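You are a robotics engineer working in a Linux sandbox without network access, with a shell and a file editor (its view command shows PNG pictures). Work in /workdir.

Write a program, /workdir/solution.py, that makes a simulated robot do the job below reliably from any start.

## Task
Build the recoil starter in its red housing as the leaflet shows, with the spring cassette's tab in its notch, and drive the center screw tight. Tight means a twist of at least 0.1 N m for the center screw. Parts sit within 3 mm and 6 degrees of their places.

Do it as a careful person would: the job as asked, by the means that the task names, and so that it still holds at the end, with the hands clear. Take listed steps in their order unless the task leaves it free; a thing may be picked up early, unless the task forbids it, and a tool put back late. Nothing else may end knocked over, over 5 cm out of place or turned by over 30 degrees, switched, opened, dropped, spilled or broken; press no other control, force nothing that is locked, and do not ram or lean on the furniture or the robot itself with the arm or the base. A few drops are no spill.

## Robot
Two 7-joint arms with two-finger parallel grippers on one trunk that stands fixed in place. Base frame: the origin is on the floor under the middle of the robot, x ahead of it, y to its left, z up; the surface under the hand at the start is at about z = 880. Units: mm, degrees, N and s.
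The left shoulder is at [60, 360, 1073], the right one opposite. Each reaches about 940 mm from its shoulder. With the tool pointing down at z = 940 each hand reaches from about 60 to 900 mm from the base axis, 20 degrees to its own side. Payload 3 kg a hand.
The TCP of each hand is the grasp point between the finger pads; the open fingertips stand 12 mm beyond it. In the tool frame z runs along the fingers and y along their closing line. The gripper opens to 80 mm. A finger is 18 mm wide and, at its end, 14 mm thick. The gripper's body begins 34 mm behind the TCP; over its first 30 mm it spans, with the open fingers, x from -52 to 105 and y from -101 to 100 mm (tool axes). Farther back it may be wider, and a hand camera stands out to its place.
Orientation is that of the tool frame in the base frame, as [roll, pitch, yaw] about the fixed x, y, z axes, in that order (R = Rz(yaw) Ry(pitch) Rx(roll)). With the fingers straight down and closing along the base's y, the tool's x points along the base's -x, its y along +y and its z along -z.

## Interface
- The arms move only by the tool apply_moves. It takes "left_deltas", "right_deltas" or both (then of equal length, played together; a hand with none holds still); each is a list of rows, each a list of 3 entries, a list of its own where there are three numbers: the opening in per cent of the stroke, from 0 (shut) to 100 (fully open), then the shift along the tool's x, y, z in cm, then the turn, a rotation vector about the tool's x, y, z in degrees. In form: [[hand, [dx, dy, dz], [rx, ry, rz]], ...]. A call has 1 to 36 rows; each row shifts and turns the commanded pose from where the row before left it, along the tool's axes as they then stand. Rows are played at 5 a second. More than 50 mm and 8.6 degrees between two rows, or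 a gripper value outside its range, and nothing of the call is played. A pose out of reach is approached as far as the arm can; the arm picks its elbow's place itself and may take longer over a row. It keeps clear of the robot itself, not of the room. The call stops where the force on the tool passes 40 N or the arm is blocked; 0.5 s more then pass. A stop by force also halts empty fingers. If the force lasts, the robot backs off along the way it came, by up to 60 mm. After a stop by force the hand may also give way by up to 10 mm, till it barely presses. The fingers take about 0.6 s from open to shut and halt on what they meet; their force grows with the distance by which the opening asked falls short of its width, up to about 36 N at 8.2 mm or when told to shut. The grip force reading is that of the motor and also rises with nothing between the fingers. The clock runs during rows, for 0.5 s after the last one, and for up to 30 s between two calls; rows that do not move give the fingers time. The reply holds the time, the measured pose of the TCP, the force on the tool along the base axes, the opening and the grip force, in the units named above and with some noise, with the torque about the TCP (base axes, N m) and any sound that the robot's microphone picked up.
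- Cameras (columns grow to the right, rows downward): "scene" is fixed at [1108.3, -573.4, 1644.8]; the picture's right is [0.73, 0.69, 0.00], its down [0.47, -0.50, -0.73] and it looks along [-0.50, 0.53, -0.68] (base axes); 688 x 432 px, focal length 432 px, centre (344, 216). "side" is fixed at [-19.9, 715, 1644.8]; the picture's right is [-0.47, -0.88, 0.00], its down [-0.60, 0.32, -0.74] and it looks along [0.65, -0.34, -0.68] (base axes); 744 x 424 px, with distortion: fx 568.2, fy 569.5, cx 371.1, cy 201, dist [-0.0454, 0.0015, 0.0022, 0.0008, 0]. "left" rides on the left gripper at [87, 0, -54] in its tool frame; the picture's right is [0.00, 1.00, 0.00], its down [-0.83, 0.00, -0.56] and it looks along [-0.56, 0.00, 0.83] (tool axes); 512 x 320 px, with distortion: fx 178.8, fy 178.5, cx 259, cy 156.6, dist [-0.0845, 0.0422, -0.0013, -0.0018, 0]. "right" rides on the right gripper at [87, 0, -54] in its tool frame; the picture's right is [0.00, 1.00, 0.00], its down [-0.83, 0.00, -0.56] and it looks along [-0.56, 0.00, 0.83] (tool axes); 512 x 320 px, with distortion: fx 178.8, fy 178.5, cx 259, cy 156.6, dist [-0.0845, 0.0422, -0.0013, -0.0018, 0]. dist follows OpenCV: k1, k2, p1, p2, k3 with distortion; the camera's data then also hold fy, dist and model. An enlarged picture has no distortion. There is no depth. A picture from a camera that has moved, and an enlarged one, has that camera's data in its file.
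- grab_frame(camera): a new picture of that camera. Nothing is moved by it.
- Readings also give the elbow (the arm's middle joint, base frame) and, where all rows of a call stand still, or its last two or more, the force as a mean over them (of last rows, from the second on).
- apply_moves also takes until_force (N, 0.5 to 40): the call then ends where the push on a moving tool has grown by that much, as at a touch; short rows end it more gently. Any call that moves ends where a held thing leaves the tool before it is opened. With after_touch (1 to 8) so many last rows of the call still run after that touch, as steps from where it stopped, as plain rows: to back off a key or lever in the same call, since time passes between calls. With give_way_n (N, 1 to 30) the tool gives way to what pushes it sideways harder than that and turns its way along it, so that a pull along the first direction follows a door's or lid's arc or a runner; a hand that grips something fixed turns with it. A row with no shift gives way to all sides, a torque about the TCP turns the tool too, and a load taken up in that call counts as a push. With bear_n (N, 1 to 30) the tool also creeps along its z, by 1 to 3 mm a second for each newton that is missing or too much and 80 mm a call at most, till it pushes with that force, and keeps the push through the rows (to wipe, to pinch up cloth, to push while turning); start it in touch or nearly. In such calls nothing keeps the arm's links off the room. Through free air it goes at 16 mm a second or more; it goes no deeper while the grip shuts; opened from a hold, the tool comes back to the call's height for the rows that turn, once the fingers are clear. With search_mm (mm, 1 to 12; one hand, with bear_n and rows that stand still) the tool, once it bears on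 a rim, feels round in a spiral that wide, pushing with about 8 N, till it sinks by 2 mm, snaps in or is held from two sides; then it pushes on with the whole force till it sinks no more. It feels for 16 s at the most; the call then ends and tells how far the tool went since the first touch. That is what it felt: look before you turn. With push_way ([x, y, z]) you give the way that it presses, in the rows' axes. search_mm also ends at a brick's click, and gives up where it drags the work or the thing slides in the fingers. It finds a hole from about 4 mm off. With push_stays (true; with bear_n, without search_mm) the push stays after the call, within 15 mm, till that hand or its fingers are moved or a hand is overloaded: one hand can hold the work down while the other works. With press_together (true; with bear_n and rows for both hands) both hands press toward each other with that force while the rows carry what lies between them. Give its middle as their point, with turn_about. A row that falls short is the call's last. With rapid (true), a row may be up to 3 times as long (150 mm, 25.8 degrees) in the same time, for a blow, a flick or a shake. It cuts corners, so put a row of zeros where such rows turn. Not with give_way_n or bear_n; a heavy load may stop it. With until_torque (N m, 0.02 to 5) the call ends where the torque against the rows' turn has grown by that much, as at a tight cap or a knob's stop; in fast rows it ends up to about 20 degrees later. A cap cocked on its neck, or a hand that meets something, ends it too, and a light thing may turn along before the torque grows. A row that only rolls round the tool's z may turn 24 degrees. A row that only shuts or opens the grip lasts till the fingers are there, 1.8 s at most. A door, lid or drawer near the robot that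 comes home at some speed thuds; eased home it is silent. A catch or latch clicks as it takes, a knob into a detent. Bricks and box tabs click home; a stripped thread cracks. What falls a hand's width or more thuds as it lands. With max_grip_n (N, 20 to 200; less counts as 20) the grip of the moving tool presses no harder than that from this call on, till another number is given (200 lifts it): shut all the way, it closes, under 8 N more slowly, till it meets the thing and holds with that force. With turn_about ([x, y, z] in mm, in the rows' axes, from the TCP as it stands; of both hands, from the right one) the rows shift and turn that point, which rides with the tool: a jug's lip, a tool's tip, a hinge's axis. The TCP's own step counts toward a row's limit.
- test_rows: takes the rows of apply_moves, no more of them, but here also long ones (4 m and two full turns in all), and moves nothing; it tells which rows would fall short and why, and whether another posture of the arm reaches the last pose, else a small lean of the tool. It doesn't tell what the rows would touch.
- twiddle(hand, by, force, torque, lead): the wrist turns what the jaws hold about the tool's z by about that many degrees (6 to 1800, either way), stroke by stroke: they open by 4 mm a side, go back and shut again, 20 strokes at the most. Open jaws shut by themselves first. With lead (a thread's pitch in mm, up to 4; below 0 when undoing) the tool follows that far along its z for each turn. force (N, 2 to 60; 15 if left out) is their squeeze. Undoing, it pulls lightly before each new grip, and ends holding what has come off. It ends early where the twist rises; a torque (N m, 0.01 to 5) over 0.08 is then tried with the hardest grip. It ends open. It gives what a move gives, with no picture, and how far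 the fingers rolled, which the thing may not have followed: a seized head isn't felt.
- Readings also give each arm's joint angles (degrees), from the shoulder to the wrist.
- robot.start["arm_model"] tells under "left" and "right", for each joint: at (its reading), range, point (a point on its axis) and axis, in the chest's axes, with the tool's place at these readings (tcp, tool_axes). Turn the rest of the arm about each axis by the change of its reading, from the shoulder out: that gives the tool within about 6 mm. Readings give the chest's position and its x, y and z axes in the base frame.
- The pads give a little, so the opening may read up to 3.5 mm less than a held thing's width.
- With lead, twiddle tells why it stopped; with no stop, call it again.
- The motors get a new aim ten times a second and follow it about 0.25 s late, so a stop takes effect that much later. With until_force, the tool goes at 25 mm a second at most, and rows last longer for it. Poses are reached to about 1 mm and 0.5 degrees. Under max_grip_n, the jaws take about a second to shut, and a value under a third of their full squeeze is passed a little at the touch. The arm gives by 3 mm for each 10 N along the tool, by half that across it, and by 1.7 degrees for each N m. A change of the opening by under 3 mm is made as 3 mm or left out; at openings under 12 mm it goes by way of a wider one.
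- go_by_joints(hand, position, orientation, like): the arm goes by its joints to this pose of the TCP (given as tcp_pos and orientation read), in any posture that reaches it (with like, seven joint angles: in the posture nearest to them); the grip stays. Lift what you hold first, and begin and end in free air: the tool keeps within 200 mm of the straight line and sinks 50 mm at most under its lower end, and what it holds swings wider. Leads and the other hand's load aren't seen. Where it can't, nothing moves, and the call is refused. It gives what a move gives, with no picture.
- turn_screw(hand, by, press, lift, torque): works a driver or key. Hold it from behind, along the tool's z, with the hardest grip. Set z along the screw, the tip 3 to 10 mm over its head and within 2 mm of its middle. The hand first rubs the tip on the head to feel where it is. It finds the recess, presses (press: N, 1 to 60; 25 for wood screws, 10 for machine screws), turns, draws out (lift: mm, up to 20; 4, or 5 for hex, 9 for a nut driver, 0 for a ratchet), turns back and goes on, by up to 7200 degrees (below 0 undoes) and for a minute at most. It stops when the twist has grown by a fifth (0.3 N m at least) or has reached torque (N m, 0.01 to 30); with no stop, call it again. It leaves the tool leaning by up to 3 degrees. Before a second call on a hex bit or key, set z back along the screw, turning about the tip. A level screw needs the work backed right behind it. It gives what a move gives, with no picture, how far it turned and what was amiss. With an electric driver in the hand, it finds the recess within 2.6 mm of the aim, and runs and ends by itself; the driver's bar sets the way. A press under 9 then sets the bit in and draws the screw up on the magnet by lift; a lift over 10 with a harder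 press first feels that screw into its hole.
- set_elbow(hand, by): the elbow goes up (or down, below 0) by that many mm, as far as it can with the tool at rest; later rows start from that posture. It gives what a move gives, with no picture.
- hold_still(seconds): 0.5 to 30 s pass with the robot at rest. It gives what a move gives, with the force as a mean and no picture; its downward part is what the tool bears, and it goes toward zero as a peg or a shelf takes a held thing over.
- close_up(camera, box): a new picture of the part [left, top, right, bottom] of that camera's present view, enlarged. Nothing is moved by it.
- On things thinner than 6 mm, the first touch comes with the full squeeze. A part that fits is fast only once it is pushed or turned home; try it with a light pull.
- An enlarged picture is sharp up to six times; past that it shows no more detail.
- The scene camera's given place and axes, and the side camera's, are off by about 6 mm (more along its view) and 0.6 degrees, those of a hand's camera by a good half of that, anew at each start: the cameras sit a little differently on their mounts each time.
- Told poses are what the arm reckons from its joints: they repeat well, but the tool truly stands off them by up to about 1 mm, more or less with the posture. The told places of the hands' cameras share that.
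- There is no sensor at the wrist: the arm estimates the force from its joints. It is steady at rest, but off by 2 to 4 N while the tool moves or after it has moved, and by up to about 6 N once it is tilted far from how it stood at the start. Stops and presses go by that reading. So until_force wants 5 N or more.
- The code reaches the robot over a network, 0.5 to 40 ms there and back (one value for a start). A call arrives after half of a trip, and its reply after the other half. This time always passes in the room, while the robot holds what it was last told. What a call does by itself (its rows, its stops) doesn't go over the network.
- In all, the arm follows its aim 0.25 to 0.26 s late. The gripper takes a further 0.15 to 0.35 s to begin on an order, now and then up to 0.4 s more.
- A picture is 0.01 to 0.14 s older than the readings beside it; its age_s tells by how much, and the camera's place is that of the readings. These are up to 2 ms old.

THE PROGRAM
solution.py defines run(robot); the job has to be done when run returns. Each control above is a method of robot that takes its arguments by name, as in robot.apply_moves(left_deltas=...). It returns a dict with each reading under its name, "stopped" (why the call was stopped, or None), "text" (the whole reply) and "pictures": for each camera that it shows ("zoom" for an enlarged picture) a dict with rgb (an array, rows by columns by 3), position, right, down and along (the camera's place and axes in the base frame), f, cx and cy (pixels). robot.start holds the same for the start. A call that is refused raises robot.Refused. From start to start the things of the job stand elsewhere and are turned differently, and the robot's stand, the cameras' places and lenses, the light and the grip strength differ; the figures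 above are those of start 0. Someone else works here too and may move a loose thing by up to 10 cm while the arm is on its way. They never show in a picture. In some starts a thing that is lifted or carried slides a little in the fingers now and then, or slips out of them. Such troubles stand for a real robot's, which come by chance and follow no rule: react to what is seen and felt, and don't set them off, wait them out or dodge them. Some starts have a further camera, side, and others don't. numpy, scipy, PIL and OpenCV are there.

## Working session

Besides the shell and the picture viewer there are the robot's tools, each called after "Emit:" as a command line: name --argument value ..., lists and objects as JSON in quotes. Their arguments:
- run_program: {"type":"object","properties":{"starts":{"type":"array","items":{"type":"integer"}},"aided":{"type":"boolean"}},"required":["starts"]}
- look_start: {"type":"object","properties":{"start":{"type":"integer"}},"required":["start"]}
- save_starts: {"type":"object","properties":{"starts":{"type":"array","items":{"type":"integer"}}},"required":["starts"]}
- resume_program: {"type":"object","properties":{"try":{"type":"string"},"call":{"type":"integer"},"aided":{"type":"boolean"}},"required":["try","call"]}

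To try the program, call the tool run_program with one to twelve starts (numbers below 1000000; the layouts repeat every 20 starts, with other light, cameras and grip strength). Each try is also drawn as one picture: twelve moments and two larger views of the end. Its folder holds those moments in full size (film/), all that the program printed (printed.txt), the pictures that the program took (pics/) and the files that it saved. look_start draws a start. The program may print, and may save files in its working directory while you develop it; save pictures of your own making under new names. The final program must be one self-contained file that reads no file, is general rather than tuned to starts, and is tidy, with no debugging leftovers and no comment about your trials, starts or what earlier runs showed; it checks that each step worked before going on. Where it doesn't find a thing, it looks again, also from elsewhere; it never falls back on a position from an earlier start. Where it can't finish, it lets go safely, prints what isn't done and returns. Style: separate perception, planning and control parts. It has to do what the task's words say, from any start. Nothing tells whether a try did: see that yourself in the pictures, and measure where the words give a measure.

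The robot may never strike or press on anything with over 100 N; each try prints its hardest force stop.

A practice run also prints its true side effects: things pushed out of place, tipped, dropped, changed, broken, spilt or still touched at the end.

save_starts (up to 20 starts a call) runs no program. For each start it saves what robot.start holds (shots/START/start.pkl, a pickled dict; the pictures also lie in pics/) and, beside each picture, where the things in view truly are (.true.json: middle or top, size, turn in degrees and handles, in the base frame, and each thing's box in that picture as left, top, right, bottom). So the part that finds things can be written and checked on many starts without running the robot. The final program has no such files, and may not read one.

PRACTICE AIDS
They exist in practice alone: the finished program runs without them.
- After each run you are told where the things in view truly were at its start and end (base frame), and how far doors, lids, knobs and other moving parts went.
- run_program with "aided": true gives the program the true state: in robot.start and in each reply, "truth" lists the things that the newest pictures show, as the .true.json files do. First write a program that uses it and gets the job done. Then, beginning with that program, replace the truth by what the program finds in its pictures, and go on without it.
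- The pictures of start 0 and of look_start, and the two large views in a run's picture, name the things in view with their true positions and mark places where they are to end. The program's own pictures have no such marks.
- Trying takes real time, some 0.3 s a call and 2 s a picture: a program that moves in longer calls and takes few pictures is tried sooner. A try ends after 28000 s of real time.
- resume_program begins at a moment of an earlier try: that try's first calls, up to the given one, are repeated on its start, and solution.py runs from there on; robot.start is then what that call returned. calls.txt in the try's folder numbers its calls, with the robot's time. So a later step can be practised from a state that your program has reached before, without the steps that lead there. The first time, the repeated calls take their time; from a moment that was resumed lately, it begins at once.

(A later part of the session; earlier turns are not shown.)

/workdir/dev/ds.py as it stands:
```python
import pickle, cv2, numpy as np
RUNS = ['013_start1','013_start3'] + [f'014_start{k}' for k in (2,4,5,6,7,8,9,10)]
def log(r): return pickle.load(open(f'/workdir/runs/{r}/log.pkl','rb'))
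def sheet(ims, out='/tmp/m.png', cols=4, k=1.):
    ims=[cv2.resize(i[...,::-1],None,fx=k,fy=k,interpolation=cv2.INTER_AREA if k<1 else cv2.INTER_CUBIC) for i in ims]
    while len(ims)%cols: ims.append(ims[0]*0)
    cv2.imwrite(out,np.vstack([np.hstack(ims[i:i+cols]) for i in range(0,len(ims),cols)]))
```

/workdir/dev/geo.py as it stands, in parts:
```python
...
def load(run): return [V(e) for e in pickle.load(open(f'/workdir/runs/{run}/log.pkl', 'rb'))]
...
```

```bash
cd /workdir && cat dev/src/d_plan.py
```

```text
# ---------------------------------------------------------------------------
# Planning: what is where, and which poses the hands take
# ---------------------------------------------------------------------------

TABLE_HEIGHT = 880.0
LOOKOUT_HEIGHT = 170.0   # of the TCP over the board, for searching
CLEAR_HEIGHT = 80.0      # over the board, an empty hand passes all of the kit
APPROACH = 28.0          # from this far off a grasp gets its last look
SPARE = 12.0             # the open fingers are this much wider than what they take
LEANS = [*range(-180, -30, 10), *range(-30, 30, 5), *range(30, 180, 10)]
PAD_SPOTS = lattice((0, -3, 3, -6, 6), (2.5, 4, 5.5, 8))  # off the pad's middle line, and back from its tip


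@dataclass(eq=False)
class Item:
    """One thing on the bench: its seat on another thing, and where it was last seen."""
    part: Part
    base: 'Item' = None
    seat: np.ndarray = None
    pose: np.ndarray = None
    seated: bool = False
    refused: list = field(default_factory=list)  # tool poses from which it could not be taken

    @property
    def middle(self):
        return point_in(self.pose, self.part.shape.middle)

    def goal(self, like):
        """Its seated pose; of equivalent ones, the one nearest to the given pose."""
        goal = self.base.pose @ self.seat
        spin = azimuth((inverse(goal) @ levelled(like))[:3, 0])
        period = self.part.period
        return goal @ spun(round(spin / period) * period if period else spin)


class Bench:
    """The things of the job, in the leaflet's order."""

    def __init__(self):
        self.housing = Item(HOUSING, seated=True)
        self.cassette = Item(CASSETTE, self.housing, pose(5 * UP))
        self.reel = Item(REEL, self.housing, pose(15 * UP))
        self.collar = Item(COLLAR, self.housing, pose(38 * UP))
        self.pawls = [Item(PAWL, self.reel, spun(spin) @ pose([*-PAWL_HOLE, 22.75])) for spin in (0, 180)]
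        self.plate = Item(PLATE, self.housing, pose(48 * UP))
        self.screw = Item(SCREW, self.plate, pose(3 * UP))
        self.driver = Item(DRIVER)
        self.steps = [self.cassette, self.reel, self.collar, *self.pawls, self.plate, self.screw]
        self.items = [self.housing, *self.steps, self.driver]

    @property
    def level(self):
        """The height of the board."""
        return TABLE_HEIGHT if self.housing.pose is None else origin(self.housing.pose)[2]

    @property
    def top(self):
        """The height of what is built so far."""
        return max(origin(item.pose)[2] + item.part.shape.hull[:, 2].max() for item in self.items if item.seated)

    def besides(self, *left_out):
        """The shapes and poses of the known things, but for these."""
        return [(item.part.shape, item.pose) for item in self.items if item.pose is not None and item not in left_out]

    def update_assembly(self, item, frame):
        """Takes a new pose of one seated thing; the others shift with it."""
        shift = origin(frame) - origin(item.pose)
        for other in self.items:
            if other.seated:
                other.pose = shifted(other.pose, shift)
        item.pose = frame


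class Reach:
    """What one arm can reach, from the robot's own model of it."""

    def __init__(self, start, side):
        model = start['arm_model'][side]
        joints, pointing = np.array(model['point']), np.array(model['tool_axes'])[2]
        wrist = joints[4] - model['tcp']
        self.shoulder = np.array(start['chest position']) + joints[0] @ np.array(start['chest axes'])
        self.side = np.sign(joints[0][1])
        self.span = length(joints[3] - joints[0]) + length(joints[4] - joints[3])
        self.wrist_back, self.wrist_aside = abs(wrist @ pointing), length(np.cross(wrist, pointing))
        self.sense = np.sign(np.dot(model['axis'][6], pointing))
        self.limits = model['range'][6]

    def _flange(self, position, pointing):
        """From the shoulder to the back of the hand, and its direction across the hand."""
        arm = position - self.wrist_back * pointing - self.shoulder
        return arm, unit(arm - np.sum(arm * pointing, -1, keepdims=True) * pointing)

    def margin(self, tools):
        """How much farther the arm could stretch."""
        arm, outward = self._flange(origin(tools), axis(tools))
        return self.span - length(arm - self.wrist_aside * outward)

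    def twist(self, tools):
        """About what the last joint reads."""
        outward = self._flange(origin(tools), axis(tools))[1]
        across = np.einsum('...i,...ij->...j', outward, tools[..., :3, :3]) * [-1, 1, 0]
        return wrapped(self.sense * azimuth(across), np.mean(self.limits))

    def tool(self, position, pointing, twist):
        outward = self._flange(position, pointing)[1]
        x = -heading(self.sense * twist)[:2] @ [outward, np.cross(pointing, outward)]
        frame = pose(position)
        frame[:3, :3] = np.column_stack([x, np.cross(pointing, x), pointing])
        return frame

    def strain(self, tools, rise=0.0):
        """A cost of holding the tool so and of rising from there; infinite out of reach."""
        margin = np.minimum(self.margin(tools), self.margin(shifted(tools, rise * UP)))
        twist = self.twist(tools)
        cost = (np.maximum(14 - margin, 0) / 8) ** 2 + (twist / 130) ** 2
        return np.where((margin > 2) & (twist > self.limits[0] + 2) & (twist < self.limits[1] - 2), cost, np.inf)

    def within(self, tool):
        """The tool pose, drawn toward the shoulder until it is in reach."""
        while self.margin(tool) < 3:
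            tool = shifted(tool, unit(self.shoulder - origin(tool)) * [2, 2, 0])
        return tool

    def viewpoint(self, point, height, aside=0.0):
        """A tool pose at this height from which the camera sees the point clear of the fingers."""
        yaw = azimuth(point - self.shoulder)
        position = np.array([*point[:2], height]) + heading(yaw + 90) * aside
        return self.within(pointing_down(position, yaw - aside / 3))

    def route(self, start, end, floor, load=np.zeros((0, 3))):
        """Poses from start to end on which the hand and its load stay above the floor and the wrist unwinds."""
        points = np.vstack([finger_points(FULL_OPENING), PALM_POINTS, load])
        twists = self.twist(start), self.twist(end)
        count = int(max(difference(start, end)[0] / 60, abs(twists[1] - twists[0]) / 24, angle_between(axis(start), axis(end)) / 12)) + 1
        route = []
        for share in np.linspace(0, 1, count + 1):
            position, pointing, twist = ((1 - share) * a + share * b for a, b in
                                         ((origin(start), origin(end)), (axis(start), axis(end)), twists))
            tool = self.tool(position, unit(pointing), twist)
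            route.append(self.within(shifted(tool, max(0, floor - placed(tool, points)[:, 2].min()) * UP)))
        return route + [end]


def clearance(tools, points, things, floor):
    """For each tool pose, how far its points stay from the things and from the floor; 10 at most."""
    world = placed(tools, points)
    gaps = np.minimum(world[..., 2] - floor, 10)
    for shape, frame in things:
        near = length(world - point_in(frame, shape.middle)) < shape.radius + 10
        gaps[near] = np.minimum(gaps[near], -shape.depth(placed(inverse(frame), world[near])))
    return gaps.min(-1, initial=10)


class Grasps:
    """All grasps by one jaw of a part: tool poses in the part's frame, by closing direction and kind."""

    def __init__(self, part, jaw):
        self.width = jaw.width
        closings = heading(np.arange(0, 360, 15)) if jaw.direction is None else np.outer((1, -1), jaw.direction)
        pointing = X if abs(closings[0, 2]) > 0.9 else -UP
        square = pose(np.tile(jaw.point, (len(closings), 1)))
        square[:, :3, :3] = np.stack(np.broadcast_arrays(np.cross(closings, pointing), closings, pointing), -1)
        kinds = np.array([(lean, *spot) for lean in LEANS if abs(lean) <= jaw.lean for spot in PAD_SPOTS])
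        lean, offset, depth = kinds.T
        self.tools = square[:, None] @ pose(turn=np.outer(lean, Y)) @ pose(np.outer(offset, X) + np.outer(depth - FINGERTIP, UP))
        self.costs = np.tile(((8 - depth) / 3.5) ** 2 + (offset / 3.5) ** 2, (len(closings), 1))
        self.itself = [(part.shape, np.eye(4))]

    def cost_at(self, reach, frame, things, floor, spare, rise, steepest):
        """A cost for each grasp with the part in this pose; infinite where it cannot be done."""
        tools = frame @ self.tools
        tilts = angle_between(axis(tools), -UP)
        costs = np.where(tilts <= steepest, self.costs + (tilts / 12) ** 2 + reach.strain(tools, rise), np.inf)
        open_ = np.isfinite(costs)
        tools = tools[open_]
        palm = np.minimum(clearance(tools, PALM_POINTS, things, floor), clearance(self.tools[open_], PALM_POINTS, self.itself, -np.inf))
        fingers = np.minimum(clearance(tools, finger_points(self.width + spare), things, floor),
                             clearance(self.tools[open_], finger_points(self.width + 6), self.itself, -np.inf))
        fingers = np.minimum(fingers, clearance(tools, finger_points(self.width), things, floor))
        overhang = placed(tools, PALM_POINTS)[..., 0].max(-1, initial=-np.inf) - origin(tools)[:, 0]
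        crowding = (np.maximum(3 - fingers, 0) / 1.4) ** 2 + ((10 - palm) / 4) ** 2 + (np.maximum(overhang - 60, 0) / 50) ** 2
        costs[open_] += np.where((fingers > 0.2) & (palm > 4), crowding, np.inf)
        return costs


@dataclass
class Transfer:
    """How a part gets from where it is to a goal: by which arm, held how, and let go in which pose."""
    side: str
    grasp: np.ndarray
    width: float
    goal: np.ndarray
    cost: float


class Planner:
    def __init__(self, start, bench):
        self.bench = bench
        self.reach = {side: Reach(start, side) for side in ('left', 'right')}

    def nearer_arm(self, point):
        return min(self.reach, key=lambda side: length(point - self.reach[side].shoulder))

    def parking(self, side):
        reach = self.reach[side]
        return pointing_down([reach.shoulder[0] + 470, reach.shoulder[1] - reach.side * 50, self.bench.level + 200])

    def lookouts(self, centre):
        """Places over which to search, from the centre outward, as far as an arm gets."""
        spots = np.array([*centre[:2], self.bench.level]) + lattice((0, -150, -300), (0, -190, 190, -380, 380, -570, 570), (0,))
        spots = [spot for spot in spots if spot[0] > 350 and abs(spot[1]) < 460]
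        return sorted(spots, key=lambda spot: length((spot - centre)[:2]))

    def floor_under(self, item, frame):
        return min(self.bench.level, placed(frame, item.part.at_rest(frame).hull)[:, 2].min())

    def taking(self, item, grasps, side):
        """The costs of taking the item from where it lies."""
        things = self.bench.besides(item)
        if item.part.at_rest(item.pose) is item.part.standing and not item.seated:
            things.append((HOLDER, moved_to(item.pose, origin(item.pose) + item.part.foot * UP)))
        costs = grasps.cost_at(self.reach[side], item.pose, things, self.floor_under(item, item.pose), SPARE, APPROACH + 25, 48)
        for tool in item.refused:
            distance, angle = difference(tool, (item.pose @ grasps.tools).reshape(-1, 4, 4))
            costs += 6 * np.exp(-(distance / 4) ** 2 - (angle / 25) ** 2).reshape(costs.shape)
        return costs

    def leaving(self, item, grasps, side, goal, steepest):
        """The costs of leaving the item at the goal; a round part may be spun, and the spins are given too."""
        rise = max(self.bench.top + 8 - placed(goal, item.part.shape.hull)[:, 2].min(), 15)
        costs = grasps.cost_at(self.reach[side], goal, self.bench.besides(item), self.bench.level, 5, rise, steepest)
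        spins = np.zeros(costs.shape)
        if item.part.period == 0:
            spins = (costs.argmin(0) - np.arange(len(costs))[:, None]) * 360 / len(costs)
            costs = np.broadcast_to(costs.min(0), costs.shape)
        return costs, spins

    def transfer(self, item, goal, steepest=30):
        """The best way for one hand to bring the item to the goal, if there is one."""
        options = []
        for jaw, side in itertools.product(item.part.jaws, self.reach):
            grasps = Grasps(item.part, jaw)
            costs = self.taking(item, grasps, side)
            if np.isfinite(costs).any():
                leaving, spins = self.leaving(item, grasps, side, goal, steepest)
                costs = costs + leaving
                best = np.unravel_index(costs.argmin(), costs.shape)
                options.append(Transfer(side, grasps.tools[best], jaw.width, goal @ spun(spins[best]), costs[best]))
        return min((option for option in options if np.isfinite(option.cost)), key=lambda option: option.cost, default=None)
```

```bash
cd /workdir && cat dev/c1.py; cat dev/lib.py
```

```text
import pickle
import numpy as np
from scipy.spatial.transform import Rotation as Rot
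np.set_printoptions(suppress=True, linewidth=200, precision=1)
UP = np.array([0., 0., 1.])
def turn(axis, degrees): return Rot.from_rotvec(np.asarray(axis, float) * degrees, degrees=True).as_matrix()
def pose(position, rotation=np.eye(3)):
    T = np.eye(4); T[:3, :3], T[:3, 3] = rotation, position
    return T
def shifted(T, d): return pose(T[:3, 3] + d, T[:3, :3])
def down(yaw=0., lean=0.): return turn(UP, yaw) @ np.diag([-1., 1., -1.]) @ turn([0, 1, 0], -lean)
def heading(a): return np.array([np.cos(np.radians(a)), np.sin(np.radians(a)), 0.])
def angle_between(A, B): return np.degrees(Rot.from_matrix(A[:3, :3].T @ B[:3, :3]).magnitude())
MP = np.array([86.6, 0, -53.6]); _a = np.arcsin(0.5628)
MA = np.array([[0, 1, 0], [-np.cos(_a), 0, -np.sin(_a)], [-np.sin(_a), 0, np.cos(_a)]]).T
LOG = []
class Body:
    def __init__(self, robot): self.robot, self.reading = robot, robot.start
    def call(self, control, **arguments):
        self.reading = getattr(self.robot, control)(**arguments)
        extra = [l for l in self.reading['text'].split('\n') if not l.startswith(('left_', 'right_', 'chest', 'time_s', 'left joints', 'right joints'))]
        if extra: print('   !', self.reading['time_s'], [e[:75] for e in extra])
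        return self.reading
class Arm:
    def __init__(self, body, side):
        self.body, self.side = body, side
        self.aim, self.gap = self.pose, self.read('opening')
    def read(self, name): return self.body.reading[f'{self.side}_{name}']
    @property
    def pose(self): return pose(self.read('tcp_pos'), Rot.from_euler('xyz', self.read('orientation'), degrees=True).as_matrix())
    def rows(self, start, end, step, swing):
        d = end[:3, 3] - start[:3, 3]
        rv = Rot.from_matrix(start[:3, :3].T @ end[:3, :3]).as_rotvec(degrees=True)
        n = max(1, int(np.ceil(max(np.linalg.norm(d) / step, np.linalg.norm(rv) / swing))))
        return [[min(100., self.gap / .8), ((start[:3, :3] @ turn(rv, i / n)).T @ d / n / 10).tolist(), (rv / n).tolist()] for i in range(n)]
    def move(self, *poses, step=40., swing=8., **options):
        rows = [row for a, b in zip((self.aim,) + poses, poses) for row in self.rows(a, b, step, swing)]
        for k in range(0, len(rows), 36):
            stopped = self.body.call('apply_moves', **{self.side + '_deltas': rows[k:k + 36]}, **options)['stopped']
            if stopped: break
        self.aim = poses[-1]
        if stopped or np.linalg.norm(self.pose[:3, 3] - self.aim[:3, 3]) > 5 or angle_between(self.pose, self.aim) > 2: self.aim = self.pose
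        return stopped
    def settle(self, T):
        if self.move(T, step=15): return
        for _ in range(5):
            e = (T - self.pose)[:3, 3] * [1, 1, 0]
            if np.linalg.norm(e) < .3: break
            c = shifted(self.aim, .7 * e)
            if self.move(shifted(c, 3 * UP), c): return
    def grip(self, gap):
        self.gap = gap; self.move(self.aim, self.aim); return self.read('opening')
    def look(self, point, radius, tag, box=None):
        T = self.pose; d = ((np.asarray(point, float) - T[:3, 3]) @ T[:3, :3] - MP) @ MA
        x = d[:2] / d[2]; r2 = x @ x; u, v = np.array([259, 156.6]) + 178.8 * x * (1 - .0845 * r2 + .0422 * r2 * r2)
        w = np.clip(radius / d[2] * 178.8 * np.sqrt(1 + x[1] ** 2), 26.7, 159.9)
        u, v = np.clip(u, w * 1.6, 512 - w * 1.6), np.clip(v, w, 320 - w)
        r = self.body.robot.close_up(camera=self.side, box=box or [int(u - w * 1.6), int(v - w), int(u + w * 1.6), int(v + w)])
        self.truth = r.get('truth', [])
        LOG.append(dict(pic=r['pictures']['zoom'], hand=self.side, tag=tag, P=point, truth=[t for t in self.truth if 'tire' not in t['name'] and 'size' in t], last={k: v for k, v in self.body.reading.items() if k not in ('pictures', 'truth', 'text')}))
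        return self.truth
def at(point, R, tool): return pose(np.asarray(point, float) - R @ tool, R)
def tell(arm, name, near):
    c = [t for t in arm.truth if name in t['name']]
    if not c:
        c = [t for t in arm.body.robot.grab_frame(camera=arm.side)['truth'] if name in t['name']] or [t for t in arm.body.robot.grab_frame(camera='scene')['truth'] if name in t['name']]
    return min(c, key=lambda t: np.linalg.norm(np.array(t['centre']) - near)) if c else None
def short(t): return t and (t['centre'], t['yaw'], t['tilt'])
def carry(arm, name, c0, y0, src, yaw0, dst, yaw1, lean, width, high, radius, views):
    c0, src, dst = np.array(c0, float), np.array(src, float), np.array(dst, float); tip = np.array([0, 0, 12.])
    for attempt in range(3):
        for k in range(3):
            G = at(src, down(yaw0, lean), tip); arm.gap = width + 14
            A = arm.aim; top = max(high + 10, A[2, 3]); mid = np.degrees(np.arctan2(-A[0, 1], A[1, 1]))
            arm.move(shifted(A, UP * (top - A[2, 3])), pose([*(A[:2, 3] + G[:2, 3]) / 2, top], down((mid + yaw0) / 2, lean)), shifted(G, UP * (high + 10 - G[2, 3])))
            arm.look(src, radius + 45, name + ' high')
            arm.settle(shifted(G, UP * 30)); arm.look(src + UP * 4, radius, name + ' before')
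            t = tell(arm, name, c0)
            if t is None or t['tilt'] > 5: print('GIVE UP', name, short(t)); return name in ('pawl', 'collar')
            d = np.array(t['centre']) - c0; dy = (t['yaw'] - y0 + 180) % 360 - 180 if name in ('cassette', 'reel', 'pawl') else 0
            if np.linalg.norm(d) < 1.5 and abs(dy) < 2: break
            print('MOVED', name, d, dy, 'time', arm.body.reading['time_s'])
            src = c0 + d + turn(UP, dy) @ (src - c0); c0 = c0 + d; y0 += dy; yaw0 += dy
        arm.move(shifted(arm.aim, -30 * UP), step=5, until_force=8)
        arm.look(src + UP * 4, radius, name + ' around')
        o = arm.grip(0); arm.look(src + UP * 4, radius, name + ' shut')
        P = at(dst, down(yaw1, lean), tip); H = shifted(P, UP * (high - P[2, 3]))
        L = shifted(G, UP * (high - G[2, 3]))
        s = arm.move(shifted(arm.aim, 16 * UP), step=4) or arm.move(L, step=15) or arm.move(pose((L[:3, 3] + H[:3, 3]) / 2, down((yaw0 + yaw1) / 2, lean)), H, step=25)
        if not s: arm.settle(H)
        if s or arm.read('opening') < o - 3:
            print('LOST', name, 'grip', o, arm.read('opening'), 'tcp', arm.pose[:3, 3], 'from', G[:3, 3])
            arm.body.call('hold_still', seconds=1.); arm.look(arm.pose[:3, 3] * [1, 1, 0] + 895 * UP, 80, name + ' lost')
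            t = tell(arm, name, arm.pose[:3, 3]); print('   lies', short(t))
            if t: d = np.array(t['centre']) - c0; src = src + d * [1, 1, 0]; c0 = c0 + d * [1, 1, 0]
            continue
        T = arm.pose; arm.look(T[:3, 3] + T[:3, 2] * 11, radius, name + ' held')
        t = tell(arm, name, T[:3, 3])
        expect = T[:3, 3] + turn(UP, yaw1 - yaw0) @ (c0 - G[:3, 3])
        print(name, 'grip', o, arm.read('opening'), 'held off', np.array(t['centre']) - expect, 'yaw', t['yaw'], 'tilt', t['tilt'])
        arm.look(dst + 5 * UP, max(radius, 25), name + ' over'); arm.look([768, -20, 922], 80, name + ' rim')
        arm.move(shifted(arm.aim, UP * (P[2, 3] - 1.5 - high)), step=3, until_force=7)
        arm.look(dst + 4 * UP, radius, name + ' in')
        print('   seat', (arm.pose - P)[2, 3].round(1), end=' ')
        if name == 'center': return True
        arm.grip(width + 8); arm.move(H, step=10)
        for i, (yaw, ln, back, z) in enumerate(views):
            arm.gap = 60; arm.move(pose([768, -20, z] - heading(yaw) * back, down(yaw, ln)))
            arm.look([768, -20, dst[2] + 5], 40, name + ' after')
        print('   placed', short(tell(arm, name, dst)))
        return True
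    return False
def job(robot):
    body = Body(robot); L, R = Arm(body, 'left'), Arm(body, 'right'); post = np.array([768, -20, 930.])
    print('side' in robot.start['pictures'])
    for arm, s in ((L, 1), (R, -1)):
        arm.gap = 76; arm.move(pose([540, 240 * s, 1060], down(0, -30)))
        T = arm.pose
        for k in (-1, 1): arm.look(T[:3, 3] + T[:3, 1] * 44 * k + T[:3, 2] * 2, 16, 'finger')
        arm.grip(18); arm.look(T[:3, 3] + T[:3, 2] * 2, 17, 'finger')
        arm.gap = 80; arm.move(pose([720, 170 * s - 20, 1060], down(0, -10)))
        for box in ([0, 0, 512, 320], [20, 70, 276, 230], [236, 70, 492, 230], [128, 70, 384, 230]): arm.look(post, 0, 'survey', box)
        for yaw, ln, back, z in ((-28 * s - 50, 10, 25, 985), (-28 * s + 50, 10, 25, 985), (-28 * s, 0, 30, 975)):
            arm.move(at([768, -20, z] - heading(yaw) * back, turn(heading(-28 * s - 90), 6) @ down(yaw, 0), np.zeros(3)))
            arm.look([768, -20, 918], 85, 'housing'); arm.look([768, -20, 938], 14, 'post'); arm.look([768, -20, 896], 40, 'ring')
        arm.move(pose([660, 230 * s, 1030], down(0)))
    VL = [(-75, 8, 30, 985), (-28, 0, 35, 970)]; VR = [(75, 0, 10, 980), (25, 0, 10, 975)]
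    if not carry(L, 'cassette', [785, 268, 894], -35, [788.1, 270.9, 893.5], 27, [768, -20, 897.5], -28, 4, 56, 966, 40, VL): return
    if not carry(L, 'reel', [768, 162, 902], -70, [768, 162, 904], -8, [768, -19.6, 918], -28, 5, 57, 976, 36, VL): return
    L.move(shifted(L.aim, UP * 30), pose([620, 230, 1040], down(0)))
    if not carry(R, 'collar', [838, -210, 894], -90, [838, -210, 893], 10, [768, -19.6, 930], 25, 0, 23, 966, 16, VR): return
    mid = heading(-10) * 10.7
    if not carry(R, 'pawl', [772, -172, 902], -90, np.array([762.4, -172, 904.5]) + mid, 80, np.array([760, -38.3, 929.5]) + mid, 80, 0, 30.4, 970, 20, VR): return
    if not carry(R, 'pawl', [772, -220, 902], -90, np.array([762.4, -220, 904.5]) + mid, -100, np.array([776, -1.0, 929.5]) - mid, 80, 0, 30.4, 970, 20, VR): return
    if not carry(R, 'plate', [840, -300, 894], -90, [840, -300, 893], 10, [768, -19.6, 941], 25, 0, 26, 968, 29, VR): return
    if not carry(R, 'center', [768, -270, 902], -90, [768, -270, 903.2], 10, [768, -19.6, 950.2], 25, 0, 10, 984, 14, VR): return
    body.call('twiddle', hand='right', by=1440, lead=1., force=15); body.call('twiddle', hand='right', by=1200, lead=1., force=15); R.aim, R.gap = R.pose, R.read('opening')
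    R.look([768, -20, 952], 14, 'twiddled'); print(short(tell(R, 'center', post)), R.pose[:3, 3])
    R.move(shifted(R.aim, 20 * UP)); R.move(pose([764, -30, 975], down(60))); R.look([768, -20, 952], 14, 'twiddled')
    R.gap = 54; R.move(pose([694, -180, 1000], down(90, -10))); R.look([694, -245, 902], 110, 'driver high')
    t = tell(R, 'driver', [694, -248, 904]); c = np.array(t['centre']); y = t['yaw'] + 180
    print('driver', short(t))
    G = pose(c + heading(y) * 68 + 4.5 * UP, down(y, -40)); R.settle(shifted(G, 35 * UP)); R.look(c + heading(y) * 20, 100, 'driver before'); R.look(c - heading(y) * 95 - 8 * UP, 15, 'driver tip')
    t = tell(R, 'driver', c)
    if np.linalg.norm(t['centre'] - c) > 2: print('MOVED driver', short(t)); return
    R.move(shifted(R.aim, -35 * UP), step=5, until_force=8); o = R.grip(0); R.look(c - heading(y) * 95 - 8 * UP, 15, 'driver tip shut')
    s = R.move(shifted(G, 20 * UP), step=4) or R.move(shifted(G, 90 * UP), pose([694, -160, 1150], down(90, 47)), pose([769, -23, 1131], down(90, 47)), step=15, swing=5)
    print('driver grip', o, R.read('opening'), R.pose[:3, 3], short(tell(R, 'driver', c)))
    if s: R.look(R.pose[:3, 3] * [1, 1, 0] + 895 * UP, 150, 'lost'); print('LOST driver', short(tell(R, 'driver', c))); return
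    L.gap = 80
    for az, dist, z, ln in ((150, 120, 1060, 0), (130, 150, 1030, 10), (100, 150, 1030, 10), (70, 150, 1030, 15)):
        L.move(pose(np.array([768, -20, z]) + heading(az) * dist, down(az - 180, ln))); L.look([768, -20, 962], 28, 'bit')
    print('driver', short(tell(L, 'driver', c)))
    s = R.move(pose([694, -160, 1150], down(90, 47)), shifted(G, 90 * UP), shifted(G, 20 * UP), step=15, swing=5) or R.move(G, step=3, until_force=6)
    R.grip(50); R.move(shifted(G, 60 * UP)); R.look(c, 100, 'driver after'); print('driver back', s, short(tell(R, 'driver', c)))
def run(robot):
    try: job(robot)
    finally: pickle.dump(LOG, open('log.pkl', 'wb'))
import sys, os, pickle, glob
os.chdir('/workdir'); sys.path.insert(0,'/workdir/dev')
for _f in sorted(glob.glob('dev/src/[a-z]_*.py')): exec(compile(open(_f).read(),_f,'exec'))
from ds import RUNS, log, sheet
np.set_printoptions(suppress=True, linewidth=190, precision=2)
_a=np.degrees(np.arcsin(.5628)); _r=np.radians(_a)
MOUNT=np.eye(4); MOUNT[:3,3]=[86.6,0,-53.6]; MOUNT[:3,:3]=np.array([[0,1,0],[-np.cos(_r),0,-np.sin(_r)],[-np.sin(_r),0,np.cos(_r)]]).T
def draw(view, items, others=(), k=1., gain=1.):
    im=cv2.resize(np.clip(view.rgb*gain,0,255).astype(np.uint8),None,fx=k,fy=k,interpolation=cv2.INTER_CUBIC)
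    for shape,frame in items:
        p,_=visible_contours(shape,frame,view,others)
        for u in view.pixels(placed(frame,p)): cv2.circle(im,tuple(int(a) for a in np.clip((u*k-.5)*16,-1e5,1e5)),14,(0,255,0),-1,cv2.LINE_AA,4)
    return im
def vec(T): return np.r_[origin(T),turn_of(T)]
def calib(L,h):
    E=[e for e in L if e['tag']=='finger' and e['hand']==h]
    S=[(finger_shape(e['last'][h+'_opening']),View(e['pic'],MOUNT)) for e in E]
    g=np.arange(-10,10.1,1); F=pose(np.array(list(itertools.product(g,g,g))))@FINGER_AXES
    sc=sum(likeness(s,F,v,1,None,2) for s,v in S)/3; T=F[sc.argmax()]
    f=fit(S,T,[5,5,5,.35,.35,.35],pivot=point_in(inverse(T),origin(MOUNT)),reaches=(1,.6,.4,.3,.3))
    mount=FINGER_AXES@inverse(f.pose)@MOUNT
    s,v=S[2]; p=np.array([[sg*(9+11.8),z,8.74] for sg in(-1,1) for z in range(-3,8)])
    white=np.median(v.lookup(cv2.GaussianBlur(v.rgb,(0,0),2),v.pixels(placed(f.pose,p))),0)+8
    return mount,white
def tool_of(e): return camera_pose(e['pic'])@inverse(MOUNT)
def mkview(e,cal):
    h=e['hand']; T=tool_of(e); v=View(e['pic'],T@cal[h][0],cal[h][1],[(finger_shape(e['last'][h+'_opening']),T@FINGER_AXES)]); v.tool=T; v.e=e; return v
def rect(v,c,z,half,n=600,gain=1):
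    g=np.linspace(-half,half,n); Yy,Xx=np.meshgrid(g,g)
    uv=v.pixels(np.stack([c[0]-Xx,c[1]-Yy,0*Xx+z],-1)).astype(np.float32)-.5
    return np.clip(cv2.remap(v.rgb,uv,None,cv2.INTER_CUBIC)*gain,0,255).astype(np.uint8)
```

View /workdir/start0/pics/000_scene.png

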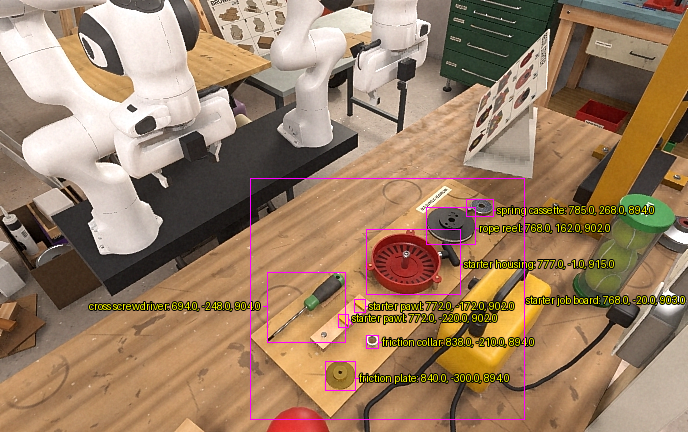

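```bash
cd /workdir && cat dev/ds.py dev/e9.py dev/e10.py dev/e8.py mont.py; python -c "
import pickle
s=pickle.load(open('shots/3/start.pkl','rb'))
print(s.keys())
for k,p in s['pictures'].items(): print(k,{a:(b if a!='rgb' else b.shape) for a,b in p.items()})
print(s['arm_model']['right'])
print(s['text'][:1500])
"; ls runs; ls runs/014* | head -30; cat shots/3/pics/*scene*.true.json | head -c 3500
```

```text
import pickle, cv2, numpy as np
RUNS = ['013_start1','013_start3'] + [f'014_start{k}' for k in (2,4,5,6,7,8,9,10)]
def log(r): return pickle.load(open(f'/workdir/runs/{r}/log.pkl','rb'))
def sheet(ims, out='/tmp/m.png', cols=4, k=1.):
    ims=[cv2.resize(i[...,::-1],None,fx=k,fy=k,interpolation=cv2.INTER_AREA if k<1 else cv2.INTER_CUBIC) for i in ims]
    while len(ims)%cols: ims.append(ims[0]*0)
    cv2.imwrite(out,np.vstack([np.hstack(ims[i:i+cols]) for i in range(0,len(ims),cols)]))
def say(r): print('   |', ' / '.join(l for l in r['text'].split('\n') if not l.startswith(('left_', 'chest', 'right_elbow'))))
def run(robot):
    b = Bot(robot); h = 'right'
    b.shift(h, [0, 0, 40], step=15)
    b.go(h, [700, -150, 1020], down(90), opening=52)
    R = down(90, -40); G = np.array([694, -180, 908.5])
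    b.go(h, G + [0, 0, 50], R)
    b.settle(h, G + [0, 0, 35], R)
    zoom(b, h, [694, -230, 900], 70, 'before')
    b.shift(h, [0, 0, -35], step=5, until_force=8)
    zoom(b, h, [694, -180, 908], 35, 'around')
    b.grip(h, 0)
    zoom(b, h, [694, -180, 908], 35, 'shut')
    truth(b, 'screwdriver')
    b.shift(h, [0, 0, 20], step=4)
    zoom(b, h, [694, -180, 928], 35, 'lifted')
    truth(b, 'screwdriver')
    b.go(h, [694, -180, 1000], step=15)
    b.go(h, [694, -160, 1150], down(90, 47), step=15, turn=5)
    truth(b, 'screwdriver')
    b.go(h, [768, -20, 1140], down(90, 47), step=15, turn=5); print(b.r['right_joint angles'])
    truth(b, 'screwdriver')
    S = np.array([768, -20, 956.])
    for az in (100, 160):
        u = np.array([np.cos(np.radians(az)), np.sin(np.radians(az)), 0])
        b.go('left', S + u * 150 + [0, 0, 70], down(az - 180, 15), opening=80)
        zoom(b, 'left', S, 30, 'tip')
        robot.grab_frame(camera='left')
    b.r = robot.hold_still(seconds=.5)
def tr(b, cam='left'):
    r = b.robot.grab_frame(camera=cam)
    return [(t['name'][:9], t['centre'], t.get('yaw'), t.get('tilt')) for t in r.get('truth', []) if 'screw' in t['name'] or 'housing' in t['name']]
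def run(robot):
    b = Bot(robot); h = 'right'; b.open[h] = 0
    S = np.array([768, -20, 956.]); az = 100
    u = np.array([np.cos(np.radians(az)), np.sin(np.radians(az)), 0])
    b.go('left', S + u * 200 + [0, 0, 70], down(az - 180, 15), opening=80)
    p, R = b.pose(h); tip = R.T @ (np.array([766.5, -16.5, 968.4]) - p); way = R.T @ [0, 0, -1.]
    print(tip, way)
    b.settle(h, p + [1.3, -3.6, -12], R)
    zoom(b, 'left', S, 20, 'tip')
    b.shift(h, [0, 0, -10], step=1, until_force=6)
    zoom(b, 'left', S, 20, 'tip')
    for k in range(22):
        rows = [[0, [0, 0, 0], list(way * 1.5 * (k > 0))]] * 4 + [[0, [0, 0, 0], [0, 0, 0]]] * 3
        b.r = r = robot.apply_moves(right_deltas=rows, turn_about=list(tip), bear_n=10, push_way=list(way))
        p, R = b.pose(h)
        print(k, 'yaw', np.degrees(np.arctan2(R[1, 2], R[0, 2])).round(1), 'tip', (p + R @ tip).round(1), 'F', r['right_force'], 'M', r['right_moment'], r['stopped'], r.get('sound', ''), r['right_opening'], r['right_joint angles'])
        print('      ', tr(b))
        if k % 3 == 0: zoom(b, 'left', S, 20, 'tip')
    print(r['text'])
def say(r): print('   |', ' / '.join(l for l in r['text'].split('\n') if not l.startswith(('left_', 'chest', 'right_elbow'))))
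def run(robot):
    b = Bot(robot); h = 'right'
    b.shift(h, [0, 0, 40], step=15)
    b.go(h, [700, -150, 1060], down(25), opening=60)
    a = 65; L = 160
    for a in (65, 80):
        b.go(h, [694, -190, 1000], down(90, a - 90)); print(b.r['right_joint angles'])
        b.go(h, [694, -190, 1100], down(60, 0)); print(b.r['right_joint angles'])
        b.go(h, [768, -20, 1130], down(25, a)); print(b.r['right_joint angles'])
        for yaw in (55, 85, 100, 55, 25, 0, -20, -40, 0, 25):
            b.go(h, [768, -20, 1130], down(yaw, a)); print(yaw, b.r['right_joint angles'], b.r['time_s'])
        b.go(h, [694, -190, 1100], down(60, 0)); print(b.r['right_joint angles'])
    print(robot.start.get('arm_model'))
import sys, cv2, numpy as np
def mont(files, out, cols=3, scale=1.0, label=True):
    ims=[cv2.imread(f) if isinstance(f,str) else f for f in files]
    h=max(i.shape[0] for i in ims); w=max(i.shape[1] for i in ims)
    tiles=[]
    for f,i in zip(files,ims):
        t=np.zeros((h,w,3),np.uint8); t[:i.shape[0],:i.shape[1]]=i
        if scale!=1: t=cv2.resize(t,None,fx=scale,fy=scale,interpolation=cv2.INTER_AREA if scale<1 else cv2.INTER_CUBIC)
        if label and isinstance(f,str): cv2.putText(t,f.split('/')[-1][:-4],(3,12),0,0.45,(255,0,255),1)
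        tiles.append(t)
    while len(tiles)%cols: tiles.append(np.zeros_like(tiles[0]))
    cv2.imwrite(out,np.vstack([np.hstack(tiles[r:r+cols]) for r in range(0,len(tiles),cols)]))
if __name__=='__main__':
    mont(sys.argv[4:],sys.argv[1],int(sys.argv[2]),float(sys.argv[3]))
dict_keys(['stopped', 'text', 'time_s', 'left_tcp_pos', 'left_orientation', 'left_force', 'left_moment', 'left_opening', 'left_finger_force', 'left_joint angles', 'left_elbow', 'right_tcp_pos', 'right_orientation', 'right_force', 'right_moment', 'right_opening', 'right_finger_force', 'right_joint angles', 'right_elbow', 'chest position', 'chest axes', 'pictures', 'arm_model'])
scene {'position': array([1155.5, -446.5, 1781.1]), 'right': array([0.5915, 0.8063, 0.    ]), 'down': array([ 0.6155, -0.4516, -0.6459]), 'along': array([-0.5208,  0.3821, -0.7634]), 'f': 447.8, 'cx': 344.0, 'cy': 216.0, 'age_s': 0.109, 'rgb': (432, 688, 3)}
right {'position': array([ 393.9, -246.5, 1247.2]), 'right': array([-1.5e-03,  1.0e+00, -2.0e-04]), 'down': array([0.8277, 0.0015, 0.5612]), 'along': array([ 5.612e-01,  7.000e-04, -8.277e-01]), 'f': 178.8, 'cx': 259.0, 'cy': 156.6, 'fy': 178.5, 'dist': array([-0.0845,  0.0422, -0.0013, -0.0018,  0.    ]), 'model': 'radial', 'age_s': 0.125, 'rgb': (320, 512, 3)}
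left {'position': array([ 540.7,  188.9, 1259. ]), 'right': array([3.e-04, 1.e+00, 2.e-04]), 'down': array([ 8.271e-01, -4.000e-04,  5.621e-01]), 'along': array([ 5.621e-01,  1.000e-04, -8.271e-01]), 'f': 178.8, 'cx': 259.0, 'cy': 156.6, 'fy': 178.5, 'dist': array([-0.0845,  0.0422, -0.0013, -0.0018,  0.    ]), 'model': 'radial', 'age_s': 0.126, 'rgb': (320, 512, 3)}
side {'position': array([-231.3,  637.3, 2018.7]), 'right': array([-0.4579, -0.889 ,  0.    ]), 'down': array([-0.6472,  0.3333, -0.6856]), 'along': array([ 0.6095, -0.3139, -0.728 ]), 'f': 568.2, 'cx': 371.1, 'cy': 201.0, 'fy': 569.5, 'dist': array([-0.0454,  0.0015,  0.0022,  0.0008,  0.    ]), 'model': 'radial', 'age_s': 0.133, 'rgb': (424, 744, 3)}
{'at': [5.55, -22.64, 7.93, 123.89, 3.07, 78.64, 12.15], 'range': [[-164.0, 164.0], [-99.0, 99.0], [-164.0, 164.0], [6.0, 174.0], [-164.0, 164.0], [-33.0, 179.0], [-209.0, 119.0]], 'point': [[60.0, -360.0, 0.0], [60.0, -360.0, 0.0], [-61.1, -371.8, 291.7], [12.9, -353.1, 323.1], [395.7, -265.4, 327.8], [395.7, -265.4, 327.8], [481.6, -246.7, 220.7]], 'axis': [[0.0, 0.0, 1.0], [-0.0968, 0.9953, 0.0], [-0.3831, -0.0373, 0.923], [-0.2226, 0.9735, -0.0531], [0.9578, 0.2082, -0.1981], [-0.2125, 0.9772, -0.0006], [-0.001, -0.0008, -1.0]], 'slides': [False, False, False, False, False, False, False], 'tcp': [481.5, -246.8, 120.7], 'tool_axes': [[-1.0, -0.002, 0.001], [-0.002, 1.0, -0.0008], [-0.001, -0.0008, -1.0]]}
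time_s: 0.0
left_tcp_pos: [628.0, 189.0, 1205.1]
left_orientation: [-180.0, 0.0, 180.0]
left_force: [0.0, 0.0, 0.0]
left_moment: [0.0, 0.0, 0.0]
left_opening: 80.0
left_finger_force: 0.0
left_joint angles: [11.6, 5.8, 5.5, 91.5, -0.6, 82.7, 17.2]
left_elbow: [170.1, 329.1, 1379.1]
right_tcp_pos: [481.7, -246.7, 1193.8]
right_orientation: [180.0, -0.1, -179.9]
right_force: [0.0, 0.0, 0.0]
right_moment: [0.0, 0.0, 0.0]
right_opening: 80.0
right_finger_force: 0.0
right_joint angles: [5.6, -22.6, 7.9, 123.9, 3.1, 78.6, 12.2]
right_elbow: [13.0, -352.9, 1396.1]
chest position: [-0.0, -0.2, 1073.1]
chest axes: [[1.0, 0.0004, 0.0], [-0.0004, 1.0, 0.0], [0.0, 0.0, 1.0]]
002_start2
003_start0
004_start0
005_start0
006_start0
007_start0
008_start0
009_start0
010_start0
011_start0
012_start0
013_start1
013_start3
014_start10
014_start2
014_start4
014_start5
014_start6
014_start7
014_start8
014_start9
runs/014_start10:
calls.txt
film
film.png
log.pkl
pics
printed.txt
solution.py

runs/014_start2:
calls.txt
film
film.png
log.pkl
pics
printed.txt
solution.py

runs/014_start4:
calls.txt
film
film.png
log.pkl
pics
printed.txt
solution.py

runs/014_start5:
calls.txt
film
{"time_s": 0.0, "things": [{"name": "spring cassette", "centre": [785.0, 268.0, 894.0], "size": [56.0, 66.0, 10.0], "yaw": -35.0, "tilt": 0, "foot_top_z": [889.0, 899.0], "box": [469, 213, 496, 232]}, {"name": "rope reel", "centre": [768.0, 162.0, 902.0], "size": [116.0, 116.0, 26.0], "yaw": -70.0, "tilt": 0, "foot_top_z": [889.0, 915.0], "box": [425, 218, 472, 258]}, {"name": "starter pawl", "centre": [772.0, -172.0, 902.0], "size": [9.0, 30.0, 17.0], "yaw": -90.0, "tilt": 0, "foot_top_z": [894.0, 911.0], "box": [336, 301, 345, 314]}, {"name": "starter pawl", "centre": [772.0, -220.0, 902.0], "size": [9.0, 30.0, 17.0],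 "yaw": -90.0, "tilt": 0, "foot_top_z": [894.0, 911.0], "box": [318, 313, 327, 326]}, {"name": "friction collar", "centre": [838.0, -210.0, 894.0], "size": [23.0, 23.0, 10.0], "yaw": -90.0, "tilt": 0, "foot_top_z": [889.0, 899.0], "box": [339, 337, 350, 349]}, {"name": "friction plate", "centre": [840.0, -300.0, 894.0], "size": [54.0, 54.0, 11.0], "yaw": -90.0, "tilt": 0, "foot_top_z": [889.0, 900.0], "box": [296, 356, 323, 383]}, {"name": "cross screwdriver", "centre": [694.0, -248.0, 904.0], "size": [204.0, 34.0, 31.0], "yaw": -90.0, "tilt": 0, "foot_top_z": [889.0, 920.0], "handles": [[694.0, -191.0, 904.0]], "box": [252, 272, 332, 328]}, {"name": "starter housing", "centre": [777.0, -1.0, 915.0], "size": [200.0, 169.0, 52.0], "yaw": -90.0, "tilt": 0, "foot_top_z": [889.0, 941.0], "box": [354, 238, 446, 303]}, {"name": "starter job board", "centre": [768.0, -20.0, 903.0], "size": [690.0, 224.0, 47.0], "yaw": -90.0, "tilt": 0, "foot_top_z": [880.0, 927.0], "box": [239, 186, 526, 407]}, {"name": "tire inflator pressure dial", "centre": [922.0, 5.0, 940.0], "handles": [[919.0, 5.0, 940.0]], "moves": "turns", "axis": [1.0, 0.0, 0.0], "pivot": [932.0, 5.0, 940.0], "now": 0.0, "shut_open": [0.0, 120.0], "box": [443, 299, 455, 310]}]}
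```

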